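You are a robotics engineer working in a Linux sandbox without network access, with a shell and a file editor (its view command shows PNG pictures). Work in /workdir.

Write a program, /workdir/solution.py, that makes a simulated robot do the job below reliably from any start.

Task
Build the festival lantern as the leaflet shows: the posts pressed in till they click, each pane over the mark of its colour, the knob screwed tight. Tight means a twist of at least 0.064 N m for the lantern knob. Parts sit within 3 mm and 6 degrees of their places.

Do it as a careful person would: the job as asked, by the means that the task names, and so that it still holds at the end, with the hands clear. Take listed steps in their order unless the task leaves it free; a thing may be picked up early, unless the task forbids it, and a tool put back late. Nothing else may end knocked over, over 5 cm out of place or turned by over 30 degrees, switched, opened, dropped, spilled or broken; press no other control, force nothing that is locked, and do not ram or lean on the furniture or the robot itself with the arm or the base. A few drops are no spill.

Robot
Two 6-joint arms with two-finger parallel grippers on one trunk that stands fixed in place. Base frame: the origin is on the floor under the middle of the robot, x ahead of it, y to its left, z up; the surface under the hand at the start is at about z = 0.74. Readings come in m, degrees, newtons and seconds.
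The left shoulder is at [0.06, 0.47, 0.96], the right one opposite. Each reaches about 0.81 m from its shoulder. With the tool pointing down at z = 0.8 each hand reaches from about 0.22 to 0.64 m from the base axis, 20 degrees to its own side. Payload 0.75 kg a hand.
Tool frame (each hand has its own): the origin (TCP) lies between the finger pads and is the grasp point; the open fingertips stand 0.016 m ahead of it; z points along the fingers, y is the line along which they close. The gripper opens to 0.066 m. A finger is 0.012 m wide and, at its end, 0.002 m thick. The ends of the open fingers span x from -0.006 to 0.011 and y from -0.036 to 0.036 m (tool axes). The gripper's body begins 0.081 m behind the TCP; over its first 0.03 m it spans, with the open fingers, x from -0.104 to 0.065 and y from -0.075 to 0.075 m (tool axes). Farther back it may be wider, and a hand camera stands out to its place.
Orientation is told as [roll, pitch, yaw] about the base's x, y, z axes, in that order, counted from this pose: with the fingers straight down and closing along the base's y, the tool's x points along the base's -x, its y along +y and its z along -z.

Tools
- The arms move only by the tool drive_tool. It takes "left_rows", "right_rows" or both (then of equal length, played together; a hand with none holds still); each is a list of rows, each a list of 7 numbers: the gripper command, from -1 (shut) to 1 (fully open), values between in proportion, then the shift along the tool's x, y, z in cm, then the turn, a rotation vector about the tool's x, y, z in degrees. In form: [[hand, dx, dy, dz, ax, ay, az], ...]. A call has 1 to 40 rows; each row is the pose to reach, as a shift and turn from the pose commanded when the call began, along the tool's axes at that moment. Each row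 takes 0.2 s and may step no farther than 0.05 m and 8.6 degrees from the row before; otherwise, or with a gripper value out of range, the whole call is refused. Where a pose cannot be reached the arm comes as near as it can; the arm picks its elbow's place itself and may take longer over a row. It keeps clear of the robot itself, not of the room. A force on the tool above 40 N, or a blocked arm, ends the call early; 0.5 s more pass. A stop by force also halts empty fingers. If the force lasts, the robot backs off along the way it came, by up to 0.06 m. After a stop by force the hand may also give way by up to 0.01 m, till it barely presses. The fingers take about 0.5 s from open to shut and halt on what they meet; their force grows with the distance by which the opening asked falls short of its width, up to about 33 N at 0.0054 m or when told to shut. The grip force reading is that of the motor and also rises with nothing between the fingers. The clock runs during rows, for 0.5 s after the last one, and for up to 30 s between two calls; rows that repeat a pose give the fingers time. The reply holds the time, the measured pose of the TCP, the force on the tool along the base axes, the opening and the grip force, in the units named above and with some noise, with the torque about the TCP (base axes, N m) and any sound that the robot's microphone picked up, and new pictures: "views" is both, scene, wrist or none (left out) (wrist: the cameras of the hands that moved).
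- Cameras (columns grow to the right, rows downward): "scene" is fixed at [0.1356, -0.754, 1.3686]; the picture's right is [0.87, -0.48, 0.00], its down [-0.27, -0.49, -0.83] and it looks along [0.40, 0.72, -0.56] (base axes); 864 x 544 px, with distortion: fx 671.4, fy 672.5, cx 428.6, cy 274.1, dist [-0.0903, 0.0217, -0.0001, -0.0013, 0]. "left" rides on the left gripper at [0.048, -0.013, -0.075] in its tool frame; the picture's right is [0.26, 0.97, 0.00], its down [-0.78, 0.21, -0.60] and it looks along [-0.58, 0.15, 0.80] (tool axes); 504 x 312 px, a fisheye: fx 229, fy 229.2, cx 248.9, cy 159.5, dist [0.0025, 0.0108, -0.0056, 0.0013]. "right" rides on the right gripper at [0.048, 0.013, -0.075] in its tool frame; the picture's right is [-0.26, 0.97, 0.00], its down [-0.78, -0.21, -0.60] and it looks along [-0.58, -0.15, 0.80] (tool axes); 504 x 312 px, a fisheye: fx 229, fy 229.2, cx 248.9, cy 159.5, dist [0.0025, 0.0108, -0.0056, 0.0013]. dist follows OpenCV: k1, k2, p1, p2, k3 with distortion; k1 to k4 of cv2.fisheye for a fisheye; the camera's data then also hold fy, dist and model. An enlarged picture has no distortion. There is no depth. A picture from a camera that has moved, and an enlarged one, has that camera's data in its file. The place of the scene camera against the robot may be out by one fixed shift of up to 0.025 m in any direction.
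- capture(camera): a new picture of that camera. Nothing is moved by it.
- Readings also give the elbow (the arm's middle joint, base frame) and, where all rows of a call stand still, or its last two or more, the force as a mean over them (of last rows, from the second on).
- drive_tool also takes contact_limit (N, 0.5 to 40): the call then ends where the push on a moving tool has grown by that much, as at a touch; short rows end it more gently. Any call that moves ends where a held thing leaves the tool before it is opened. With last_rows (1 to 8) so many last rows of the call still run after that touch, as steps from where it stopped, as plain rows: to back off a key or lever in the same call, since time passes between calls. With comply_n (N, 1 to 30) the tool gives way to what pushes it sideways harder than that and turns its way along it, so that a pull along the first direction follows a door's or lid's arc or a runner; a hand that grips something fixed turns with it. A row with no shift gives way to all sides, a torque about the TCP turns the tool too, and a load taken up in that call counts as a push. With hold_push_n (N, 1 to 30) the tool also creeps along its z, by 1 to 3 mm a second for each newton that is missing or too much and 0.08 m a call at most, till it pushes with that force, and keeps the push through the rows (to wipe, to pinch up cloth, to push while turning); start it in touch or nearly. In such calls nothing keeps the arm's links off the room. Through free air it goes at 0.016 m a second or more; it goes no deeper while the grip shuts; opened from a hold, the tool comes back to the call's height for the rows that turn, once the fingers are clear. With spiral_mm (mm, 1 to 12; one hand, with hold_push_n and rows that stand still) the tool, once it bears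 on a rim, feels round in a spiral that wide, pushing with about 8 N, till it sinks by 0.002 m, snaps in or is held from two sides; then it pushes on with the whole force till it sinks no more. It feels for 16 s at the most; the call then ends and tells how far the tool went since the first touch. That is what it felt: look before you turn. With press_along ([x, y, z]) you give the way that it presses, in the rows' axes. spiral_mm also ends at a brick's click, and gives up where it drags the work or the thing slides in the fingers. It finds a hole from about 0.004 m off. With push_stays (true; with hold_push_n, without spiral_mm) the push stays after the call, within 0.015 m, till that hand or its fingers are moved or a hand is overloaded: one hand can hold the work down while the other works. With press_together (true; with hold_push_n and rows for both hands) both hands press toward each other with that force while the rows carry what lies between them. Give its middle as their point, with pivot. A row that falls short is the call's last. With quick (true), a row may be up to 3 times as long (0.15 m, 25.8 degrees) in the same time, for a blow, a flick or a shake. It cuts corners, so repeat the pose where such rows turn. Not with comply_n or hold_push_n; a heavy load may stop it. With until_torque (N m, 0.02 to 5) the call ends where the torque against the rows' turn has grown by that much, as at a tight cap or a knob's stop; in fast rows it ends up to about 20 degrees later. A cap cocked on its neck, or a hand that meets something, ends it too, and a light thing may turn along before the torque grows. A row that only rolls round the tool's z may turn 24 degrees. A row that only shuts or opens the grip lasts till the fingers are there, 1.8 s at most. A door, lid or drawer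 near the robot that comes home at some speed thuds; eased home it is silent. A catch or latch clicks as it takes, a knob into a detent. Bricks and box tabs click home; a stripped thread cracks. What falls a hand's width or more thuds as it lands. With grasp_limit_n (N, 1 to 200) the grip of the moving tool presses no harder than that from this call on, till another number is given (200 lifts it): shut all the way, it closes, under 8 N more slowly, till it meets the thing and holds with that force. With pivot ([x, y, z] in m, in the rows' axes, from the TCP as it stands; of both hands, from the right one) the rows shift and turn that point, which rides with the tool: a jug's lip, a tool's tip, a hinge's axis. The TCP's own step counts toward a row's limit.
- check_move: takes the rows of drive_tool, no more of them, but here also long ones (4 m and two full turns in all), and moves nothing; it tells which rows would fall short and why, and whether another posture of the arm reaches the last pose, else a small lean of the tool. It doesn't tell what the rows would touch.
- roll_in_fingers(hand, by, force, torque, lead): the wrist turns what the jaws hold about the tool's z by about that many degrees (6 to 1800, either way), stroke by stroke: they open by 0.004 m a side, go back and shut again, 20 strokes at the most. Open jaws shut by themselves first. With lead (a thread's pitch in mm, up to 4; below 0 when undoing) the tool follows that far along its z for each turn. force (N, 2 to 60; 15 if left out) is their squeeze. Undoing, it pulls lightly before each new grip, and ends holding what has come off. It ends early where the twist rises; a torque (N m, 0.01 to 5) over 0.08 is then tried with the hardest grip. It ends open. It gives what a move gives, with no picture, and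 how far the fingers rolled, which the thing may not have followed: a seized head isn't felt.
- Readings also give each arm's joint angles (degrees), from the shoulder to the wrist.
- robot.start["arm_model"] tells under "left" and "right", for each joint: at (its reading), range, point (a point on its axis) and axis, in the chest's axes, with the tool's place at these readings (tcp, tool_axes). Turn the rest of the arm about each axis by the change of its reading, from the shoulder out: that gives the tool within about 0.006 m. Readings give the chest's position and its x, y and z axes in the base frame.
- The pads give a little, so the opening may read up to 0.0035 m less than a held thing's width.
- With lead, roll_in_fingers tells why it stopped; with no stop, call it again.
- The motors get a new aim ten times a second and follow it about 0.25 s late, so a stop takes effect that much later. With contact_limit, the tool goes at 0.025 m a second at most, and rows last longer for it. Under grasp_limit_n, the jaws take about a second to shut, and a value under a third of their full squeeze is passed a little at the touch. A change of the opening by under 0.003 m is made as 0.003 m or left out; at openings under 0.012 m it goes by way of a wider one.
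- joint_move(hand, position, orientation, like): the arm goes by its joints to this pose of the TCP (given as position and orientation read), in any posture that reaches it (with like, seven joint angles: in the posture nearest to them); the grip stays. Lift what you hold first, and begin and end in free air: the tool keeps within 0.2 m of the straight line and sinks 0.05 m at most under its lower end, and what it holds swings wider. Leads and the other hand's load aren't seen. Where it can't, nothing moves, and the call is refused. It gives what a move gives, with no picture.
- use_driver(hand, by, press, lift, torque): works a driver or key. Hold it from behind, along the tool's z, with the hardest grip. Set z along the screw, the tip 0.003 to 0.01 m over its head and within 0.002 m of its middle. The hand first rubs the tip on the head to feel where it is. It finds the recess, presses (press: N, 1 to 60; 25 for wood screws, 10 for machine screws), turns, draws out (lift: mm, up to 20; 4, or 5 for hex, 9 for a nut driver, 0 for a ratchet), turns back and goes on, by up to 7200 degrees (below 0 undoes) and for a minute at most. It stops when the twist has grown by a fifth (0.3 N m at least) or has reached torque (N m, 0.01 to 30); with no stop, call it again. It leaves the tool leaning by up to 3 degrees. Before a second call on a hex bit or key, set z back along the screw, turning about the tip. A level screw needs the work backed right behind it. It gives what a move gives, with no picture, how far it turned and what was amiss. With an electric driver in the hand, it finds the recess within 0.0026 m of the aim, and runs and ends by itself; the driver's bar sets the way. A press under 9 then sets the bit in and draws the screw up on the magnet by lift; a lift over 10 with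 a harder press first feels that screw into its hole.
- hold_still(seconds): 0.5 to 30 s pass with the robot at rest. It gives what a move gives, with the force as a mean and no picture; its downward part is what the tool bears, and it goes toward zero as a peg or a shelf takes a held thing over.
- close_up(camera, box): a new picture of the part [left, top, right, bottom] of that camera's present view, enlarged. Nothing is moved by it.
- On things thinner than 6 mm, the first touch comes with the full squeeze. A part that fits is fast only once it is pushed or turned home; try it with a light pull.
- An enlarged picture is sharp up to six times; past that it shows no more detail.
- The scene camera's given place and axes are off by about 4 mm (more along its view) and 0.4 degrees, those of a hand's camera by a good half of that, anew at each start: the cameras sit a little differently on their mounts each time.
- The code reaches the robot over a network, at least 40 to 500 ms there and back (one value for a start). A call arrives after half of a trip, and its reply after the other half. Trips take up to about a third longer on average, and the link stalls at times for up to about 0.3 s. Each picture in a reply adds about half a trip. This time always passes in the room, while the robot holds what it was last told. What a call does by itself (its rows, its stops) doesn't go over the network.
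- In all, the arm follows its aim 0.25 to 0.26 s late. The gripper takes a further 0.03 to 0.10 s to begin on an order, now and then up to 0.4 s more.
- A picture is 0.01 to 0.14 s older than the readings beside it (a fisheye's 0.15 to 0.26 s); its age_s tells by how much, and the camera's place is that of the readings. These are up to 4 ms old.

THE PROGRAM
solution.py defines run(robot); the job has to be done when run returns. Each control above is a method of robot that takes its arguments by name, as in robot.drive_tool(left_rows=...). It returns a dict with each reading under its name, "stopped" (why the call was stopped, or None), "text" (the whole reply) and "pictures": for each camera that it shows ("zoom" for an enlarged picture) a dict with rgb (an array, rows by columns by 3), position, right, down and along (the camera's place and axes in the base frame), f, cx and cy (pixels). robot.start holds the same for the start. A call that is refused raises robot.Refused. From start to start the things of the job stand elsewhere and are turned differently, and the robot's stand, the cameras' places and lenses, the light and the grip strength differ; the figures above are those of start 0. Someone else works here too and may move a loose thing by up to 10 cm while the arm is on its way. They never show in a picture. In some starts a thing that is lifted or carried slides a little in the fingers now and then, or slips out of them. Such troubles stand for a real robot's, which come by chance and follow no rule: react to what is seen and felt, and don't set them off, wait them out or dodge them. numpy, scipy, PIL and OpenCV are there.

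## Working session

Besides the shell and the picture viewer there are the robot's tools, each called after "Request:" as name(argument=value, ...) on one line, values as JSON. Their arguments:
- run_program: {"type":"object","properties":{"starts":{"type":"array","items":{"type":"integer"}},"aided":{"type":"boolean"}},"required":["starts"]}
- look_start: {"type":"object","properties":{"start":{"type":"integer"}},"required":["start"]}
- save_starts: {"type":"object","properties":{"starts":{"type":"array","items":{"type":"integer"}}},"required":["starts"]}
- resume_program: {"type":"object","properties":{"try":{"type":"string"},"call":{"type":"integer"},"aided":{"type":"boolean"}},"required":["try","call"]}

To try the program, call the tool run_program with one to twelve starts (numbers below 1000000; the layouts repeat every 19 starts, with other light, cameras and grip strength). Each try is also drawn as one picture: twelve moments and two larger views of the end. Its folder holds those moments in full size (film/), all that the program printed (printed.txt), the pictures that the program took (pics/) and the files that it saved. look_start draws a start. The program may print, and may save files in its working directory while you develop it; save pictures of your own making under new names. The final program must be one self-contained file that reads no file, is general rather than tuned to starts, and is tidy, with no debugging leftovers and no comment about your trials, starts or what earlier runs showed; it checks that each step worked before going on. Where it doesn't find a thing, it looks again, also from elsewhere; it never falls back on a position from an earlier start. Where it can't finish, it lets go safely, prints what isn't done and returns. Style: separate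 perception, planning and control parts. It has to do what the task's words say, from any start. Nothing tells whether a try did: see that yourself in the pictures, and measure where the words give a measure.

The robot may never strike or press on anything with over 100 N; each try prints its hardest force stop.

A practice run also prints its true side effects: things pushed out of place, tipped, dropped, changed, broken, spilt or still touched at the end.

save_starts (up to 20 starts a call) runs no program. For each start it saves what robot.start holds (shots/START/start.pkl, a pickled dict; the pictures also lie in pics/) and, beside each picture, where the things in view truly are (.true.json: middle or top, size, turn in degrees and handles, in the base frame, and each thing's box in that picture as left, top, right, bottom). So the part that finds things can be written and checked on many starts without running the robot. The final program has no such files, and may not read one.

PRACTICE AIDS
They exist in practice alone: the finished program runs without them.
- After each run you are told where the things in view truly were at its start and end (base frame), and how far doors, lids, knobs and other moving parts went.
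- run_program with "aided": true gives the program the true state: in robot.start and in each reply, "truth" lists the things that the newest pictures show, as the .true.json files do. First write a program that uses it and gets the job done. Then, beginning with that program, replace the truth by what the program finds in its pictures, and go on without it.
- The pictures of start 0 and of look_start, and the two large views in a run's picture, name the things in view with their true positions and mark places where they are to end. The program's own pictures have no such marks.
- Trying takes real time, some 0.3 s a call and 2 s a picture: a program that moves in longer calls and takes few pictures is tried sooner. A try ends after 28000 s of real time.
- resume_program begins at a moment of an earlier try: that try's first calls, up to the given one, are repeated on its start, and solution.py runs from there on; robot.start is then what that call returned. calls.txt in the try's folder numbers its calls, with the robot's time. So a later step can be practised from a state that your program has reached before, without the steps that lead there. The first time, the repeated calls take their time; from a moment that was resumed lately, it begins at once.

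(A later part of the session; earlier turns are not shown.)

```bash
cd /workdir && cat dev/src/b_shapes.py && cat dev/build.sh dev/hooks.py dev/resume.sh
```

```text
# ======================================================================================
# The shapes of the things
# ======================================================================================

TABLE = 0.74
WORK_AREA = np.array([(0.12, -0.72), (0.8, 0.6)])
TABLE_SAMPLES = box(np.arange(0.25, 0.7, 0.015), np.arange(-0.65, 0.45, 0.015), [TABLE])
TRAY_FLOOR = 4 * MM
BASE_HEIGHT = 22 * MM
SOCKET_CIRCLE = 62 * MM
PEG, POST_BODY, POST_TOP = 13 * MM, 106 * MM, 116 * MM
RING_HEIGHT = 11 * MM
RECESS, SPIGOT, NECK_TOP, THREAD_TOP = 7 * MM, 6 * MM, 53 * MM, 60 * MM
RACK_PITCH = 46 * MM
RACK_MIDDLE = np.array([2.5 * RACK_PITCH, 0.05, 0.04])
PANE_COLOURS = ("pink", "orange", "teal")
MARK_COLOURS = PANE_COLOURS * 2

# The colours of the things under even light.
PAINT = {
    "pink": (205, 75, 145), "orange": (235, 130, 55), "teal": (45, 140, 150), "red": (190, 40, 50),
    "wood": (150, 95, 70), "table": (195, 160, 125),
}
# How paints of little colour differ from the table (see tints_of), and how much that varies.
PLAIN_PAINT = {
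    "table": ((0, 0, -0.05), (0.07, 0.07, 0.3)), "wood": ((0.16, -0.02, -0.37), (0.06, 0.08, 0.25)),
    "wax": ((-0.15, 0.16, 0.2), (0.07, 0.08, 0.35)), "brass": ((-0.03, -0.45, -0.3), (0.12, 0.2, 0.5)),
    "blue": ((-0.35, 0.5, -0.6), (0.12, 0.15, 0.35)), "dark": ((0.2, 0.05, -1.5), (0.22, 0.2, 0.5)),
}


def contrast(left, right):
    """The way in which the colour changes across an edge, from its right to its left."""
    return unit(np.log(np.array(PAINT[left], float) / PAINT[right]))


class Shape:
    """Convex solids, and the edges by which a camera can place them.

    outlined are those solids whose silhouettes show; lines are (points, tangents) or
    (points, tangents, contrast) of edges that are fixed on the thing.
    """

    def __init__(self, solids=(), outlined=(), lines=(), step=2 * MM):
        self.outlined = [Solid(corners) for corners in outlined]
        self.solids = [Solid(corners) for corners in solids] + self.outlined
        self.lines, self.step = list(lines), step
        self.hull = Solid(np.vstack([solid.corners for solid in self.solids]))
        self.corners = self.hull.corners

    def cloud(self):
        """Points all over the surface."""
        return thin_out(np.vstack([solid.surface(5 * MM) for solid in self.solids]), 6 * MM)

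    def edges(self, eye):
        """Points, tangents and contrasts of the edges that the thing does not hide itself."""
        parts = self.lines + [solid.silhouette(eye, self.step) for solid in self.outlined]
        points, tangents = (np.vstack([part[i] for part in parts]) for i in (0, 1))
        tints = np.vstack([np.tile(part[2] if len(part) > 2 else np.zeros(3), (len(part[0]), 1)) for part in parts])
        shown = ~self.hides(eye, points, -0.15 * MM)
        return points[shown], tangents[shown], tints[shown]

    def hides(self, eye, points, margin):
        hidden = np.zeros(len(points), bool)
        near = np.flatnonzero(self.hull.hides(eye, points, max(margin, 0)))
        if len(near):
            for solid in self.solids:
                hidden[near] |= solid.hides(eye, points[near], margin)
        return hidden


class Group:
    """Several shapes, each with its pose, that a camera places as one."""

    def __init__(self, members):
        self.members = members
        self.corners = np.vstack([apply(pose, shape.corners) for shape, pose in members])

    def edges(self, eye):
        parts = []
        for shape, pose in self.members:
            points, tangents, tints = shape.edges(apply(inv(pose), eye))
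            points = apply(pose, points)
            shown = np.ones(len(points), bool)
            for other, place in self.members:
                if place is not pose:
                    shown &= ~other.hides(apply(inv(place), eye), apply(inv(place), points), -0.15 * MM)
            parts.append((points[shown], tangents[shown] @ pose[:3, :3].T, tints[shown]))
        return tuple(np.vstack(part) for part in zip(*parts))


def round_edge(radius, z, middle=(0, 0, 0), step=3 * MM):
    return along_path(polygon(radius, z, 48) + middle, step)


def socket_pose(k):
    """In the base's frame, the place of post k."""
    return upright(SOCKET_CIRCLE * heading(60 * DEG * k))


def bay_pose(k):
    """In the base's frame, the place of the pane over mark k, between posts k and k + 1."""
    angle = (30 + 60 * k) * DEG
    return upright(SOCKET_CIRCLE * np.cos(30 * DEG) * heading(angle), angle + np.pi / 2)


def mark_corners(k):
    corners = np.array([(48, -17, 0), (72, -17, 0), (72, 17, 0), (48, 17, 0)]) * MM
    return apply(upright((0, 0, 0), (30 + 60 * k) * DEG), corners)


def make_base():
    """The frame lies in the middle of the top, with x toward socket 0."""
    lines = [(*along_path(mark_corners(k), 3 * MM, trim=1.5 * MM), contrast(colour, "wood"))
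             for k, colour in enumerate(MARK_COLOURS)]
    lines.append(along_path(polygon(88 * MM, 0, 6), 4 * MM, trim=2 * MM))
    return Shape([lathe([(88 * MM, -BASE_HEIGHT), (88 * MM, 0)], 6)], lines=lines)


def make_post():
    """The frame lies where the peg begins, with x toward a groove."""
    section = [(5.3, 0.7), (8.62, 2.58), (9.6, 0)]
    top = [(5.8, 0), (9.3, 1.3), (9.6, 0)]
    rib = np.array([(u, side * v, z) for z, corners in ((3.5, section), (103.4, section), (106, top))
                    for u, v in corners for side in (1, -1)]) * MM
    ribs = [apply(upright((0, 0, 0), (30 + 60 * k) * DEG), rib) for k in range(6)]
    core = lathe([(5.8 * MM, 0), (5.8 * MM, POST_BODY)], 6, 30 * DEG)
    peg = lathe([(4 * MM, -PEG), (5.2 * MM, 2 * MM - PEG), (5.2 * MM, 0)], 6, 30 * DEG)
    pin = lathe([(4.05 * MM, POST_BODY), (4.05 * MM, POST_BODY + 6 * MM), (1.8 * MM, POST_TOP)], 16)
    return Shape([core, peg], ribs + [pin], [round_edge(1.8 * MM, POST_TOP, step=0.5 * MM)], 1.5 * MM)


def make_pane():
    """The frame lies in the middle of the foot, with y across the faces."""
    outline = [(22.5, 0), (25.5, 3), (25.5, 101), (22.5, 104)]
    return Shape(outlined=[np.array([(s * x, y, z) for x, z in outline for s in (1, -1) for y in (-1.5, 1.5)]) * MM])


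def make_ring():
    """The frame lies in the middle of the underside, with x toward a hole."""
    piece = np.array([(80, 0), (60, 34.64), (36.1, 20.85), (41.7, 0)]) * MM
    pieces = [apply(upright((0, 0, 0), 60 * DEG * k), [(x, side * y, z) for x, y in piece for z in (0, RING_HEIGHT)])
              for k in range(6) for side in (1, -1)]
    lines = [along_path(polygon(80 * MM, RING_HEIGHT, 6), 3 * MM, trim=2 * MM), round_edge(41.7 * MM, RING_HEIGHT)]
    lines += [round_edge(6.3 * MM, RING_HEIGHT, socket_pose(k)[:3, 3]) for k in range(6)]
    return Shape(pieces, lines=lines)


def make_dome():
    """The frame lies in the middle of the underside."""
    shell = [(46, 6)] + [(46 * np.cos(a), 9.5 + 31 * np.sin(a)) for a in np.linspace(0, 80 * DEG, 9)]
    neck, stud = [(11.4, 38), (11.4, 52), (10.5, 53)], [(2.9, 53), (2.9, 63.5), (2, 65)]
    return Shape([lathe(np.array([(40, 0), (40, 6)]) * MM)], [lathe(np.array(p) * MM) for p in (shell, neck, stud)])


def make_rack():
    """The tray with its two racks. The frame lies on the table under the first post, x along the row."""
    batten = np.array([(-13, -14), (243, -14), (247, -10), (247, 10), (243, 14), (-13, 14), (-17, 10), (-17, -10)])
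    rails = [[(-15, y, 24), (245, y, 24)] for y in (97, 143)]
    lines = [along_path(np.c_[batten, np.full(8, 19)] * MM, 5 * MM)]
    lines += [along_path(np.array(rail) * MM, 5 * MM, closed=False) for rail in rails]
    solids = [np.array([(x, y, z) for x, y in batten for z in (4, 19)]), box((-17, 247), (97, 143), (4, 24)),
              box((-23, 253), (-42, 192), (0, 10))]
    return Shape([corners * MM for corners in solids], lines=lines)


def make_tray():
    """The rim of the tray that holds the ring. The frame lies on the table under its middle."""
    bars = [box((s * 133, s * 139), (-119, 119), (0, 11)) for s in (1, -1)]
    bars += [box((-139, 139), (s * 113, s * 119), (0, 11)) for s in (1, -1)]
    rim = np.array([(139, 119, 11), (-139, 119, 11), (-139, -119, 11), (139, -119, 11)]) * MM
    return Shape([corners * MM for corners in bars], lines=[along_path(rim, 6 * MM, trim=20 * MM)])


BASE, POST, PANE, RING, DOME = make_base(), make_post(), make_pane(), make_ring(), make_dome()
RACK, TRAY = make_rack(), make_tray()
CANDLE = Shape(outlined=[lathe(np.array(profile) * MM) for profile in
                         ([(19, 0), (19, 38.5), (17.8, 40)], [(2.2, 40), (4, 45), (0.8, 58)])])

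KNOB = Shape(outlined=[lathe(np.array(profile) * MM) for profile in
                       ([(12, 0), (12, 14.5), (11, 16), (4.6, 20.5)], [(4.6, 20.5), (3.3, 25.5), (0.3, 28)])], step=1.5 * MM)

# One finger in the tool's frame, with its tip on the plane y = 0, and the rest of the hand.
FINGER_PARTS = [
    np.vstack([box((-2, 8), (0, 3), [17]), box((-28, 20), (4.5, 26), [-35])]) * MM,
    np.vstack([box((-28, 20), (4.5, 26), [-35]), box((-34, 27), (6, 28), [-47, -75])]) * MM,
]
FINGERS = [Shape([part * [1, side, 1] for part in FINGER_PARTS]) for side in (1, -1)]
HAND = Shape([box((-50, 28), (-75, 75), (-72, -200)) * MM, box((-104, 0), (-45, 45), (-90, -140)) * MM,
              box((25, 65), (-30, 30), (-68, -95)) * MM])
PAD = np.array([2.5, 0, 11]) * MM        # where the fingertips press
FINGERTIP = np.array([3, 0, 16.5]) * MM
FULL_OPENING = 0.066
ROBOT_PLATE = Shape([box((0.05, 0.175), (-0.6, 0.6), (0.82, 0.855))])
SHAPES = {"robot": ROBOT_PLATE, "tray": TRAY, "rack": RACK, "base": BASE, "candle": CANDLE, "post": POST, "pane": PANE,
          "ring": RING, "dome": DOME, "knob": KNOB}
ROUND_KINDS = ("candle", "dome", "knob")



class Pattern:
    """The paints by which a thing is first made out in a wide picture.

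    A patch holds a paint, a height over the table, points about the thing's middle and a weight,
    which is negative where the paint should not be. period is the turn after which it looks the same.
    """

    def __init__(self, patches, period=0.0, step=6 * DEG):
        self.patches = [(paint, height * MM, points, weight) for paint, height, points, weight in patches]
        self.yaws = np.arange(0, max(period, step) - step / 2, step)


def patch(xs, ys):
    """Points all over a rectangle that is given in millimetres."""
    return box(np.arange(xs[0], xs[1] + 0.1, 1.5), np.arange(ys[0], ys[1] + 0.1, 1.5), [0]) * MM


def band(inner, outer, corners=48):
    """Points between two regular polygons with these radii in millimetres."""
    return np.vstack([along_path(polygon(r * MM, 0, corners), 1.5 * MM)[0] for r in np.arange(inner + 0.5, outer, 1.5)])


def border(xs, ys, inner, outer):
    """Points along a rectangle, from inner to outer millimetres outside it."""
    points = patch(np.add(xs, (-outer, outer)), np.add(ys, (-outer, outer)))
    outside = np.abs(points[:, :2] / MM - [np.mean(xs), np.mean(ys)]) - [np.ptp(xs) / 2, np.ptp(ys) / 2]
    return points[outside.max(1) > inner]


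def marks(*bays):
    return np.vstack([apply(upright((0, 0, 0), (30 + 60 * k) * DEG), patch((48, 72), (-17, 17))) for k in bays])


PATTERNS = {
    "base": Pattern([("pink", 22, marks(0, 3), 0.5), ("pink", 22, marks(1, 2, 4, 5), -0.5), ("pink", 22, band(0, 40), -0.5),
                     ("teal", 22, marks(2, 5), 0.5), ("teal", 22, marks(0, 1, 3, 4), -0.5), ("teal", 22, band(0, 40), -0.5)], np.pi),
    "ring": Pattern([("wood", 23, band(52, 78, 6), 1), ("wood", 23, band(0, 34), -0.6), ("wood", 23, band(84, 96, 6), -0.6)], 60 * DEG, 4 * DEG),
    "tray": Pattern([("blue", 8, border((-139, 139), (-119, 119), -14, -2), 1),
                     ("blue", 8, border((-139, 139), (-119, 119), 2, 14), -1)], np.pi, 3 * DEG),
    "dome": Pattern([("red", 12, band(0, 42), 0.6), ("red", 30, band(0, 30), 0.4), ("red", 12, band(54, 66), -1)]),
    "candle": Pattern([("wax", 4, band(0, 17), 0.4), ("wax", 22, band(0, 17), 0.3), ("wax", 41, band(9, 17), 0.3),
                       ("wax", 4, band(23, 30), -0.5), ("wax", 41, band(23, 30), -0.5)]),
    "knob": Pattern([("brass", 6, band(0, 10), 0.3), ("brass", 15, band(0, 10), 0.3), ("brass", 8, band(18, 26), -0.5),
                     (("table", "blue"), 8, band(18, 30), 0.4)]),
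    "rack": Pattern([("blue", 8, border((-23, 253), (-42, 192), -12, -2), 1),
                     ("blue", 8, border((-23, 253), (-42, 192), 2, 12), -1)], 2 * np.pi, 3 * DEG),
}
# What a part shows where it stands on another thing: its paint, points, their heights and its weight.
PART_PATCHES = {"post": ("dark", band(0, 6), (30, 95), 1), "pane": (PANE_COLOURS, patch((-22, 22), (0, 0)), (45, 95), 1),
                "ring": ("wood", band(52, 78, 6), (11,), 5), "dome": ("red", band(0, 36), (15,), 7)}


def pattern_with(kind, floor, parts):
    """The pattern of a thing whose frame lies so high over the table, with these parts standing on it."""
    own, spots = PATTERNS[kind], {}
    parts = [part for part in parts if part.kind in PART_PATCHES]
    total = sum(PART_PATCHES[part.kind][3] for part in parts)
    share = min(0.05 * total, 0.6)
    for part in parts:
        paint, points, heights, weight = PART_PATCHES[part.kind]
        for height in heights:
            key = part.colour or paint, round((floor + part.local[2, 3]) / MM + height, -1)
            spots.setdefault(key, []).append((apply(part.local, points), share * weight / total / len(heights)))
    patches = [(paint, height / MM, points, weight * (1 - share)) for paint, height, points, weight in own.patches]
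    patches += [(*key, np.vstack([points for points, _ in spot]), sum(weight for _, weight in spot)) for key, spot in spots.items()]
    return Pattern(patches, 2 * np.pi, 4 * DEG) if parts else own
#!/bin/bash
# build.sh [extra files] -> dev build ; build.sh final -> clean build.  Always writes dev/sol.py (importable, no hooks)
cd /workdir/dev
cat src/*.py > sol.py
if [ "$1" = final ]; then cp sol.py ../solution.py; else cat sol.py hooks.py "$@" > ../solution.py; fi
python3 -c "import ast;ast.parse(open('/workdir/solution.py').read())" && wc -l ../solution.py


# ---------------------------------------------------------------- development hooks
import pickle, time, traceback, sys, types, io, base64, zlib
np.set_printoptions(suppress=True, precision=1, linewidth=200)
LOG = []; PICS = []; MOVES = []; NOTES = []; FITS = []; CKPT = {}; TRACE = []; DEPTH = [0]; CALL0 = [0]; EVENTS = []
def ncall(): return CALL0[0] + len(LOG) - 1
def tr(*a):
    TRACE.append('%4d %5.0f ' % (ncall(), ROBOT.t) + ' ' * DEPTH[0] + ' '.join(str(x) for x in a))
def mmdeg(g): return np.r_[g[:3] * 1e3, g[3:] / DEG]
def _strip(r):
    r = dict(r); r['pictures'] = {c: {k: v for k, v in p.items() if k != 'rgb'} for c, p in r.get('pictures', {}).items()}; return r
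class Rec:
    def __init__(s, robot):
        s.r = robot; s.start = robot.start; s.Refused = robot.Refused; s.real = {}; s.t = robot.start.get('t', 0); s.truth = robot.start.get('truth')
        LOG.append(('start', {}, _strip(robot.start)))
    def __getattr__(s, name):
        f = getattr(s.r, name)
        def g(**k):
            t0 = time.time()
            try: r = f(**k)
            except s.Refused as e:
                tr('REFUSED', name, e); raise
            s.real[name] = s.real.get(name, 0) + time.time() - t0
            LOG.append((name, k, _strip(r))); s.t = r.get('t', s.t); s.truth = r.get('truth', s.truth)
            odd = {a: b for a, b in r.items() if not a.startswith(('left_', 'right_', 'chest', 'text', 'truth', 'pictures', 'arm_model', 'mean force')) and a != 't' and 'allow a turn' not in a and b is not None and name not in ('capture', 'close_up')}
            if odd: tr('!', name, str(odd.get('stopped') or '')[:200], str({a: b for a, b in odd.items() if 'stopped' not in a})[:200])
            return r
        return g
_as_picture = Arm.as_picture
def _as_picture2(self, data):
    p = _as_picture(self, data); p.index = len(PICS); p.call = ncall(); p.tool = self.pose
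    PICS.append(dict(side=self.side, pose=p.pose, tool=p.tool, q=p.q, opening=self.opening, call=ncall(), f=data['f'], cx=data['cx'], cy=data['cy'], position=np.array(data['position'])))
    return p
Arm.as_picture = _as_picture2
_creep = Arm.creep
def _creep2(self, path, *a, **k):
    q0 = self.q.copy(); lag = self.lag.copy(); aim0 = self.aim.copy(); r = _creep(self, path, *a, **k)
    MOVES.append(dict(side=self.side, q0=q0, aim0=aim0, path=np.array(path), q=self.q.copy(), aim=self.aim.copy(), lag=lag, stopped=r, call=ncall(), k=k, a=a))
    tr('creep', len(path), 'miss', mmdeg(gap(self.chain.pose(path[-1]), self.pose)), 'F', np.array(self.reply[self.side + '_force']), 'op %.1f' % (self.opening * 1e3))
    return r
Arm.creep = _creep2
_fit_pose, _fit_slid, INNER = fit_pose, fit_slid, [0]
def fit_slid(picture, shape, expected, covariance, others, slides):
    INNER[0] = 1; f = _fit_slid(picture, shape, expected, covariance, others, slides); INNER[0] = 0
    return _note_fit(f, [picture], shape, expected, covariance, others)
def fit_pose(pictures, shape, expected, covariance, others=(), keep=3):
    f = _fit_pose(pictures, shape, expected, covariance, others, keep)
    return f if INNER[0] else _note_fit(f, pictures, shape, expected, covariance, others)
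def _note_fit(f, pictures, shape, expected, covariance, others):
    names = {id(v): k for k, v in SHAPES.items()}
    members = [(names.get(id(s)), T) for s, T in getattr(shape, 'members', [(shape, np.eye(4))])]
    FITS.append(dict(index=[p.index for p in pictures], call=pictures[0].call, members=members, expected=expected, cov=covariance, others=[(names.get(id(s)), T) for s, T in others], pose=f.pose, share=f.share, count=f.count))
    tr('fit#%d' % (len(FITS) - 1), members[0][0], 'pic', pictures[0].call, 'share %.2f n %.0f' % (f.share, f.count), mmdeg(gap(expected, f.pose)), 'at', f.pose[:3, 3] * 1e3)
    return f
def _show(x):
    if isinstance(x, Thing): return x.kind
    if isinstance(x, Arm): return x.side
    if isinstance(x, (str, bool, np.bool_)): return str(x)
    if isinstance(x, float): return '%.4f' % x
    return ''
def _wrap(cls, name, after=None):
    f = getattr(cls, name, None)
    if f is None: return
    def g(self, *a, **k):
        if after is None: tr('>', name, *[s for s in map(_show, a) if s])
        DEPTH[0] += 1; n = len(LOG)
        try: r = f(self, *a, **k)
        except Trouble as e:
            if not getattr(e, 'told', 0): e.told = 1; tr('RAISE', type(e).__name__, e); EVENTS.append('%d:%s' % (ncall(), e))
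            raise
        finally: DEPTH[0] -= 1
        if after: tr(name, after(self, r, len(LOG) - n, *a))
        elif _show(r): tr('<', name, _show(r))
        return r
    setattr(cls, name, g)
for _n in [n for n, v in vars(Job).items() if callable(v) and not n.startswith('_') and n not in ('height', 'emptiest', 'work', 'find_lantern', 'measure_held', 'release', 'call', 'count_clicks', 'turn_to_face', 'arrange_lantern')]: _wrap(Job, _n)
for _n in ('search', 'calibrate', 'read_colours', 'park', 'recognise'): _wrap(Lookout, _n)
_wrap(Arm, 'settle', lambda s, r, n, *a: 'miss %.2f calls %d wl %.2f q %s' % (r * 1e3, n, s.wrist_lag / DEG, (s.q / DEG).round()))
_wrap(Arm, 'sink', lambda s, r, n, tip, goal: '%s F %s' % ((apply(s.pose, tip) - goal) * 1e3, np.array(s.reply[s.side + '_force'])))
_wrap(Arm, 'press', lambda s, r, n, *a: 'clicks %s calls %d' % (s.clicks, n))
_wrap(Arm, 'bear_down', lambda s, r, n, *a: '%.0f at %s F %s op %.1f' % (a[1], s.pose[:3, 3] * 1e3, np.array(s.reply[s.side + '_force']), s.opening * 1e3))
_wrap(Arm, 'move_fingers', lambda s, r, n, *a: 'op %.1f f %.0f' % (s.opening * 1e3, s.reply[s.side + '_grasp_force']))
_wrap(Arm, 'screw', lambda s, r, n, *a: '%s force %.1f q %.0f z %.1f' % (r, a[0], s.q[5] / DEG, s.pose[2, 3] * 1e3))
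_wrap(Job, 'height', lambda s, r, n, *a: '%.1f' % (r * 1e3))
_wrap(Lookout, 'go', lambda s, r, n, arm, q: '%s %s' % (arm.pose[:3, 3] * 1e3, (q / DEG).round()))
class _P(pickle.Pickler):
    def persistent_id(self, o):
        if isinstance(o, Rec): return 'robot'
        if isinstance(o, Shape): return 'shape ' + next(k for k, v in SHAPES.items() if v is o)
        if isinstance(o, Picture): return 'none'
        if isinstance(o, type) and o.__module__ == Job.__module__: return 'class ' + o.__name__
class _U(pickle.Unpickler):
    def persistent_load(self, s):
        w = s.split(); return ROBOT if s == 'robot' else None if s == 'none' else SHAPES[w[1]] if w[0] == 'shape' else globals()[w[1]]
def checkpoint(job, name):
    for a in job.arms.values(): a.reply = _strip(a.reply)
    b = io.BytesIO(); _P(b).dump(job); CKPT[ncall()] = b.getvalue(); tr('CKPT', name)
class _Steps(list):
    def pop(self, i):
        r = list.pop(self, i); JOB.steps = list(self); checkpoint(JOB, r[0]); JOB.steps = self; return r
_init = Job.__init__
def _init2(self, robot):
    globals()['JOB'] = self
    if 'RESUME' in globals() and robot.start['t'] > 1:
        one = min(RESUME, key=lambda r: abs(r[2] - robot.start['t']))
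        CALL0[0] = one[0]; old = _U(io.BytesIO(zlib.decompress(base64.b64decode(one[1])))).load(); self.__dict__.update(old.__dict__)
        self.look.table_pictures = []
    else: _init(self, robot)
    if 'prepare' in globals(): prepare(self)
    self.steps = _Steps(self.steps)
Job.__init__ = _init2
_run = run
def run(robot):
    robot = Rec(robot); t0 = time.time(); globals()['ROBOT'] = robot
    try:
        (globals().get('experiment') or _run)(robot)
    except Exception:
        print(traceback.format_exc()[-130:]); tr(traceback.format_exc())
    finally:
        if 'JOB' in globals(): NOTES.append(('cal', {s: (a.chain.offsets, a.chain.mount) for s, a in JOB.arms.items()})); print('left to do', len(JOB.steps), EVENTS[:8])
        pickle.dump(dict(log=LOG, pics=PICS, moves=MOVES, notes=NOTES, fits=FITS, ckpt=CKPT), open('log.pkl', 'wb')); open('trace.txt', 'w').write('\n'.join(TRACE) + '\n')
        print('real %.0f s' % (time.time() - t0), 'pics', len(PICS), 'cpu %.0f' % time.process_time())
#!/bin/bash
# resume.sh RUN:CALL,RUN:CALL [extra files] : dev build that resumes from checkpoints
cd /workdir/dev; python3 - "$1" <<'P'
import pickle,sys,zlib,base64
out=[]
for a in sys.argv[1].split(','):
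    run,c=a.split(':'); c=int(c); d=pickle.load(open('/workdir/runs/%s/log.pkl'%run,'rb'))
    t=[float(l.split()[1]) for l in open('/workdir/runs/%s/trace.txt'%run) if 'CKPT' in l and int(l.split()[0])==c][0]
    out.append((c,base64.b64encode(zlib.compress(d['ckpt'][c])),t))
open('/workdir/tmp/resume.py','w').write('\nRESUME = %r\n'%out)
P
shift; ./build.sh /workdir/tmp/resume.py "$@"
```

```bash
cd /workdir && cat dev/src/c_vision.py
```

```text
# ======================================================================================
# Perception
# ======================================================================================

REACHES = (1.5 * MM, 0.8 * MM, 0.5 * MM)      # how far a fit looks for each edge, round by round


class Lens:
    """A pinhole or fisheye projection."""

    def __init__(self, data):
        self.focal = np.array([data["f"], data.get("fy", data["f"])], float)
        self.centre = np.array([data["cx"], data["cy"]], float)
        self.fisheye = np.array(data["dist"], float) if data.get("model") == "fisheye" else None
        self.size = np.array(data["rgb"].shape[1::-1])

    def project(self, rays):
        if self.fisheye is None:
            return self.centre + self.focal * rays[..., :2] / np.maximum(rays[..., 2:], 1e-4)
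        off = np.maximum(norm(rays[..., :2], axis=-1, keepdims=True), 1e-9)
        angle = np.arctan2(off, rays[..., 2:])
        k1, k2, k3, k4 = self.fisheye
        a2 = np.minimum(angle, 1.5) ** 2
        return self.centre + self.focal * rays[..., :2] / off * angle * (1 + a2 * (k1 + a2 * (k2 + a2 * (k3 + a2 * k4))))

    def inside(self, pixels, border=2):
        within = np.all((pixels > border) & (pixels < self.size - 1 - border), axis=-1)
        if self.fisheye is not None:
            within &= norm(pixels - self.centre, axis=-1) < 0.49 * self.size[0]
        return within


class Picture:
    """What a hand's camera saw, with the camera's true pose and the things that block its view."""

    def __init__(self, data, pose, blockers):
        self.lens, self.rgb = Lens(data), np.asarray(data["rgb"], np.float32)
        self.smooth = cv2.GaussianBlur(self.rgb, (0, 0), 0.8)
        self.pose, self.blockers = pose, blockers

    @property
    def eye(self):
        return self.pose[:3, 3]

    def project(self, points):
        return self.lens.project((points - self.eye) @ self.pose[:3, :3])

    def shows(self, points, others=()):
        """Whether the points lie in the picture, clear of the fingers and of other things."""
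        shown = self.lens.inside(self.project(points))
        for (shape, pose), margin in [(b, 1.5 * MM) for b in self.blockers] + [(o, 0.7 * MM) for o in others]:
            rest = np.flatnonzero(shown)
            if len(rest):
                local = inv(pose)
                shown[rest] = ~shape.hides(apply(local, self.eye), apply(local, points[rest]), margin)
        return shown

    def sample(self, pixels, image=None):
        pixels = pixels.astype(np.float32).reshape(len(pixels), -1, 2)
        return cv2.remap(self.smooth if image is None else image, pixels, None, cv2.INTER_LINEAR,
                         borderMode=cv2.BORDER_REPLICATE)


class Probes:
    """Short scan lines across the edges that a thing would show in a picture."""

    SPACING = 0.5

    def __init__(self, picture, shape, pose, reach, others):
        points, tangents, tints = shape.edges(apply(inv(pose), picture.eye))
        world = apply(pose, points)
        shown = picture.shows(world, others)
        points, tangents, tints, world = points[shown], tangents[shown], tints[shown], world[shown]
        pixels = picture.project(world)
        moves = np.stack([picture.project(world + 1e-5 * axis) - pixels for axis in pose[:3, :3].T], -1) / 1e-5
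        along = np.einsum("nij,nj->ni", moves, tangents)
        across = unit(along[:, ::-1] * [1, -1])
        pull = np.einsum("ni,nij->nj", across, moves)
        self.count = len(points)
        self.scale = norm(pull, axis=1)                       # pixels for each metre
        self.jacobian = np.c_[pull, np.cross(points, pull)]   # pixels for each unit of twist
        self.weight = np.minimum(norm(along, axis=1) / np.maximum(self.scale, 1e-9), 1)
        if not self.count:
            return
        self.half = int(np.clip(reach * np.median(self.scale), 2.5, 90) / self.SPACING) + 2
        self.offsets = np.arange(-self.half, self.half + 1) * self.SPACING
        lines = pixels[:, None] + across[:, None] * self.offsets[:, None]
        colours = np.mean([picture.sample(lines + (unit(along) * k)[:, None]) for k in (-1.5, 0, 1.5)], axis=0)
        change = np.gradient(colours, self.SPACING, axis=1)
        self.steepness = norm(change, axis=2)
        relative = change / (colours + 15)
        strength = self.steepness / (norm(colours, axis=2) + 40)
        agreement = np.einsum("nsc,nc->ns", unit(relative), tints)
        gate = np.where(tints.any(1)[:, None], np.clip(agreement * 2 - 0.4, 0, 1), 1)
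        self.response = np.tanh((strength / 0.025) ** 1.5) * gate * picture.lens.inside(lines, 1)
        self.peaks = np.zeros(self.response.shape, bool)
        middle = self.steepness[:, 1:-1]
        self.peaks[:, 1:-1] = (middle > self.steepness[:, :-2]) & (middle >= self.steepness[:, 2:])
        self.quality = self.peaks * self.response * np.sqrt(self.steepness / (self.steepness.max(1, keepdims=True) + 1e-6))

    def scores(self, steps, blur):
        """How well the edges are met after each of these twists."""
        kernel = np.exp(-0.5 * (np.arange(-3 * blur, 3 * blur + 0.1, self.SPACING) / blur) ** 2)
        side = len(kernel) // 2
        padded = np.pad(self.quality, ((0, 0), (side, len(kernel))))
        spread = np.max([padded[:, i:i + len(self.offsets)] * k for i, k in enumerate(kernel)], axis=0)
        spread[:, [0, -1]] = 0
        spread = (spread * self.weight[:, None]).astype(np.float32)
        rows = np.arange(self.count)
        out = []
        for chunk in np.array_split(steps, len(steps) // 2000 + 1):
            index = np.clip(np.rint(chunk @ self.jacobian.T / self.SPACING).astype(int) + self.half, 0, 2 * self.half)
            out.append(spread[rows, index].sum(1))
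        return np.concatenate(out)

    def match(self, reach):
        """For each scan line the offset of the likeliest edge, in pixels, and its strength."""
        sigma = np.maximum(reach * self.scale / 1.5, 1.2)[:, None]
        i = np.clip((self.quality * np.exp(-0.5 * (self.offsets / sigma) ** 2)).argmax(1), 1, 2 * self.half - 1)
        rows = np.arange(self.count)
        before, top, after = (self.steepness[rows, i + k] for k in (-1, 0, 1))
        fine = np.clip(0.5 * (before - after) / np.minimum(before - 2 * top + after, -1e-6), -1, 1)
        return self.offsets[i] + fine * self.SPACING, self.response[rows, i] * self.peaks[rows, i]


class Fit:
    """A pose found in pictures: share is the part of the expected edges that was met."""

    def __init__(self, pose, share=0.0, count=0, covariance=None):
        self.pose, self.share, self.count, self.covariance = pose, share, count, covariance


def spread_of(shifts, turns, about=np.eye(4)):
    """A covariance of a thing's twists, from deviations in millimetres and degrees of a frame on it."""
    rotation, place = about[:3, :3], about[:3, 3]
    carry = np.block([[rotation, np.cross(place, rotation.T).T], [np.zeros((3, 3)), rotation]])
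    return carry @ np.diag(np.r_[np.broadcast_to(shifts, 3) * MM, np.broadcast_to(turns, 3) * DEG] ** 2) @ carry.T


def scan_poses(pictures, shape, pose, covariance, others, keep):
    """The best few poses on a grid that spans the uncertainty of the given pose."""
    root = np.linalg.cholesky(covariance)
    first = [p for p in (Probes(picture, shape, pose, 0, others) for picture in pictures) if p.count]
    if not first:
        return [pose]
    moved = np.vstack([p.jacobian @ root / p.scale[:, None] for p in first])
    probes = [p for p in (Probes(picture, shape, pose, 2.5 * norm(moved, axis=1).max(), others) for picture in pictures)
              if p.count]
    effect = np.vstack([p.jacobian @ root for p in probes])
    values, directions = np.linalg.eigh(effect.T @ effect / len(effect))
    sizes = np.sqrt(np.maximum(values, 1e-12))
    cell = 1.2
    while np.prod(2 * np.floor(2.5 * sizes / cell) + 1) > 30000:
        cell *= 1.15
    grid = np.stack(np.meshgrid(*[np.arange(-n, n + 1) * cell / size for size, n in
                                  zip(sizes, np.floor(2.5 * sizes / cell))]), -1).reshape(-1, 6)
    grid = grid[norm(grid, axis=1) < 3.2]
    steps = grid @ directions.T @ root.T
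    scores = sum(p.scores(steps, 0.75 * cell) for p in probes) / len(effect) - 0.004 * (grid ** 2).sum(1)
    best = []
    for _ in range(keep):
        i = scores.argmax()
        best.append(pose @ twist(steps[i]))
        scores[norm((grid - grid[i]) * sizes, axis=1) < 2.5 * cell] = -np.inf
        if np.isinf(scores.max()):
            break
    return best


def refine_pose(pictures, shape, pose, expected, covariance, others, reaches):
    """Pulls the thing's edges onto those of the pictures, from a pose that is nearly right."""
    stiffness = inv(covariance)
    fit = Fit(pose)
    for reach in reaches:
        probes = [p for p in (Probes(picture, shape, pose, reach, others) for picture in pictures) if p.count]
        if not probes:
            return fit
        offsets, strengths = (np.concatenate(x) for x in zip(*[p.match(reach) for p in probes]))
        jacobian, scale, weight = (np.concatenate([getattr(p, name) for p in probes])
                                   for name in ("jacobian", "scale", "weight"))
        noise = np.hypot(0.3, 0.1 * MM * scale)
        drift = untwist(inv(expected) @ pose)
        step = np.zeros(6)
        for width in np.geomspace(np.maximum(reach * scale / 2, noise), noise, 6):
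            miss = offsets - jacobian @ step
            trust = 0.25 * weight * strengths / (1 + (miss / width) ** 2) ** 2 / noise ** 2
            information = jacobian.T @ (jacobian * trust[:, None]) + stiffness
            step = np.linalg.solve(information, jacobian.T @ (trust * offsets) - stiffness @ drift)
        pose = pose @ twist(step)
        met = weight * np.minimum(2 * strengths, 1) * np.exp(-0.5 * ((offsets - jacobian @ step) / (2 * noise)) ** 2)
        fit = Fit(pose, met.sum() / weight.sum(), met.sum(), inv(information))
    return fit


def surprise(expected, pose, covariance):
    """The square of how many deviations a pose lies from the expected one."""
    drift = untwist(inv(expected) @ pose)
    return drift @ np.linalg.solve(covariance, drift)


def fit_pose(pictures, shape, expected, covariance, others=(), keep=3):
    """The pose near the expected one at which the shape fits the pictures best."""
    fits = [refine_pose(pictures, shape, pose, expected, covariance, others, REACHES)
            for pose in scan_poses(pictures, shape, expected, covariance, others, keep)]
    return max(fits, key=lambda fit: fit.share - 0.004 * surprise(expected, fit.pose, covariance))


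def fit_slid(picture, shape, expected, covariance, others, slides):
    """Like fit_pose, but follows a thing that lies far out, or that has slid along its own z by one of these lengths."""
    fit = fit_pose([picture], shape, expected, covariance, others)
    for _ in range(2):
        if surprise(expected, fit.pose, covariance) < 3:
            break
        expected, again = fit.pose, fit_pose([picture], shape, fit.pose, covariance, others)
        if again.share < fit.share + 0.02:
            break
        fit = again
    fits = [(fit.share, fit)]
    for slide in slides:
        start = fit.pose @ shift(z=slide)
        other = refine_pose([picture], shape, start, start, covariance, others, REACHES)
        fits.append((other.share - 0.04 - 3 * abs(slide), other))
    return max(fits, key=lambda option: option[0])[1]


def tints_of(rgb):
    """Colours as the logarithms of red over green, of blue over green and of their brightness."""
    logs = np.log(np.asarray(rgb, np.float32) + 10)
    return np.stack([logs[..., 0] - logs[..., 1], logs[..., 2] - logs[..., 1], logs.mean(-1)], -1)


def vivid_likeness(rgb, paint):
    """From 0 to 1, how much each pixel has the hue and depth of a paint, however bright."""
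    def chroma(values):
        logs = np.log(np.asarray(values, np.float32) + 10)
        return logs - logs.mean(-1, keepdims=True)

    pixels, wanted = chroma(rgb), chroma(PAINT[paint])
    depth = norm(pixels, axis=-1) + 1e-6
    cosine = pixels @ unit(wanted) / depth
    return np.clip((cosine - 0.8) / 0.12, 0, 1) * np.clip(depth / norm(wanted) * 5 - 1.2, 0, 1)


class TopView:
    """A picture laid onto a grid over the table, as if all that it shows lay at one height."""

    CELL = 3 * MM
    UNSEEN = 0.25

    def __init__(self, picture, area=WORK_AREA, others=()):
        self.picture, self.others = picture, others
        self.grid = np.stack(np.meshgrid(*[np.arange(a, b, self.CELL) for a, b in zip(*area)], [TABLE], indexing="ij"), -1)[:, :, 0]
        self.pixels, self.paint, self.layer = (functools.cache(f) for f in (self.pixels, self.paint, self.layer))

    def pixels(self, height):
        points = self.grid + UP * height
        return self.picture.project(points), self.picture.shows(points.reshape(-1, 3), self.others).reshape(points.shape[:2])

    def paint(self, name):
        """How much each pixel looks like a paint. Plain paints are told by comparing them with the table."""
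        picture = self.picture
        if isinstance(name, tuple):
            return np.max([self.paint(one) for one in name], axis=0)
        if name not in PLAIN_PAINT:
            return vivid_likeness(picture.smooth, name).astype(np.float32)
        tints = tints_of(picture.smooth)
        table = picture.sample(picture.project(TABLE_SAMPLES), tints)[picture.shows(TABLE_SAMPLES), 0]
        warm = table[vivid_likeness(np.exp(np.c_[table[:, 0], 0 * table[:, 0], table[:, 1]] + 5), "table") > 0.5]
        table = np.median(warm[warm[:, 2] >= np.median(warm[:, 2]) - 0.15], axis=0) if len(warm) > 20 else tints_of(PAINT["table"])
        middle, spread = np.array(PLAIN_PAINT[name])
        return np.exp(-0.5 * (((tints - table - middle) / spread) ** 2).sum(-1) ** 2 / 4).astype(np.float32)

    def layer(self, paint, height):
        pixels, shown = self.pixels(height)
        return np.where(shown, self.picture.sample(pixels, self.paint(paint)), self.UNSEEN).astype(np.float32)

    def mean_around(self, layer, points):
        """For each cell the mean of the layer at these points around it."""
        index = np.rint(points[:, :2] / self.CELL).astype(int)
        half = np.abs(index).max()
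        kernel = np.zeros((2 * half + 1, 2 * half + 1), np.float32)
        np.add.at(kernel, tuple((index + half).T), 1 / len(points))
        return cv2.filter2D(layer, -1, kernel, borderType=cv2.BORDER_REPLICATE)

    def spot(self, pattern, count):
        """The likeliest places of a pattern: scores, and poses on the table."""
        scores = np.array([sum(weight * self.mean_around(self.layer(paint, height), points @ turn(UP * yaw).T)
                               for paint, height, points, weight in pattern.patches) for yaw in pattern.yaws])
        best, yaws = scores.max(0), pattern.yaws[scores.argmax(0)]
        found = []
        for _ in range(count):
            cell = np.unravel_index(best.argmax(), best.shape)
            found.append((best[cell], upright(self.grid[cell], yaws[cell])))
            best[norm(self.grid - self.grid[cell], axis=2) < 0.02] = -np.inf
        return found


def pane_colour(picture, pose, others):
    """The colour of the pane at this pose, or None if it does not show plainly."""
    points = apply(pose, box(np.linspace(-0.022, 0.022, 12), [0], np.linspace(0.03, 0.1, 15)))
    points = points[picture.shows(points, others)]
    if len(points) < 10:
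        return None
    rgb = picture.sample(picture.project(points))
    votes = np.array([vivid_likeness(rgb, colour).mean() for colour in PANE_COLOURS])
    return PANE_COLOURS[votes.argmax()] if votes.max() > 0.2 + 2 * np.median(votes) else None


def free_table(views, base):
    """For each cell of the views' grid, how far it is to the nearest place that is not bare table."""
    bare = np.max([view.layer("table", 0) for view in views], axis=0) > 0.5
    bare |= norm(views[0].grid - base, axis=2) < 0.095
    bare = cv2.morphologyEx(bare.astype(np.uint8), cv2.MORPH_CLOSE, np.ones((4, 4), np.uint8))
    return cv2.distanceTransform(np.pad(bare, 1), cv2.DIST_L2, 5)[1:-1, 1:-1] * TopView.CELL
```

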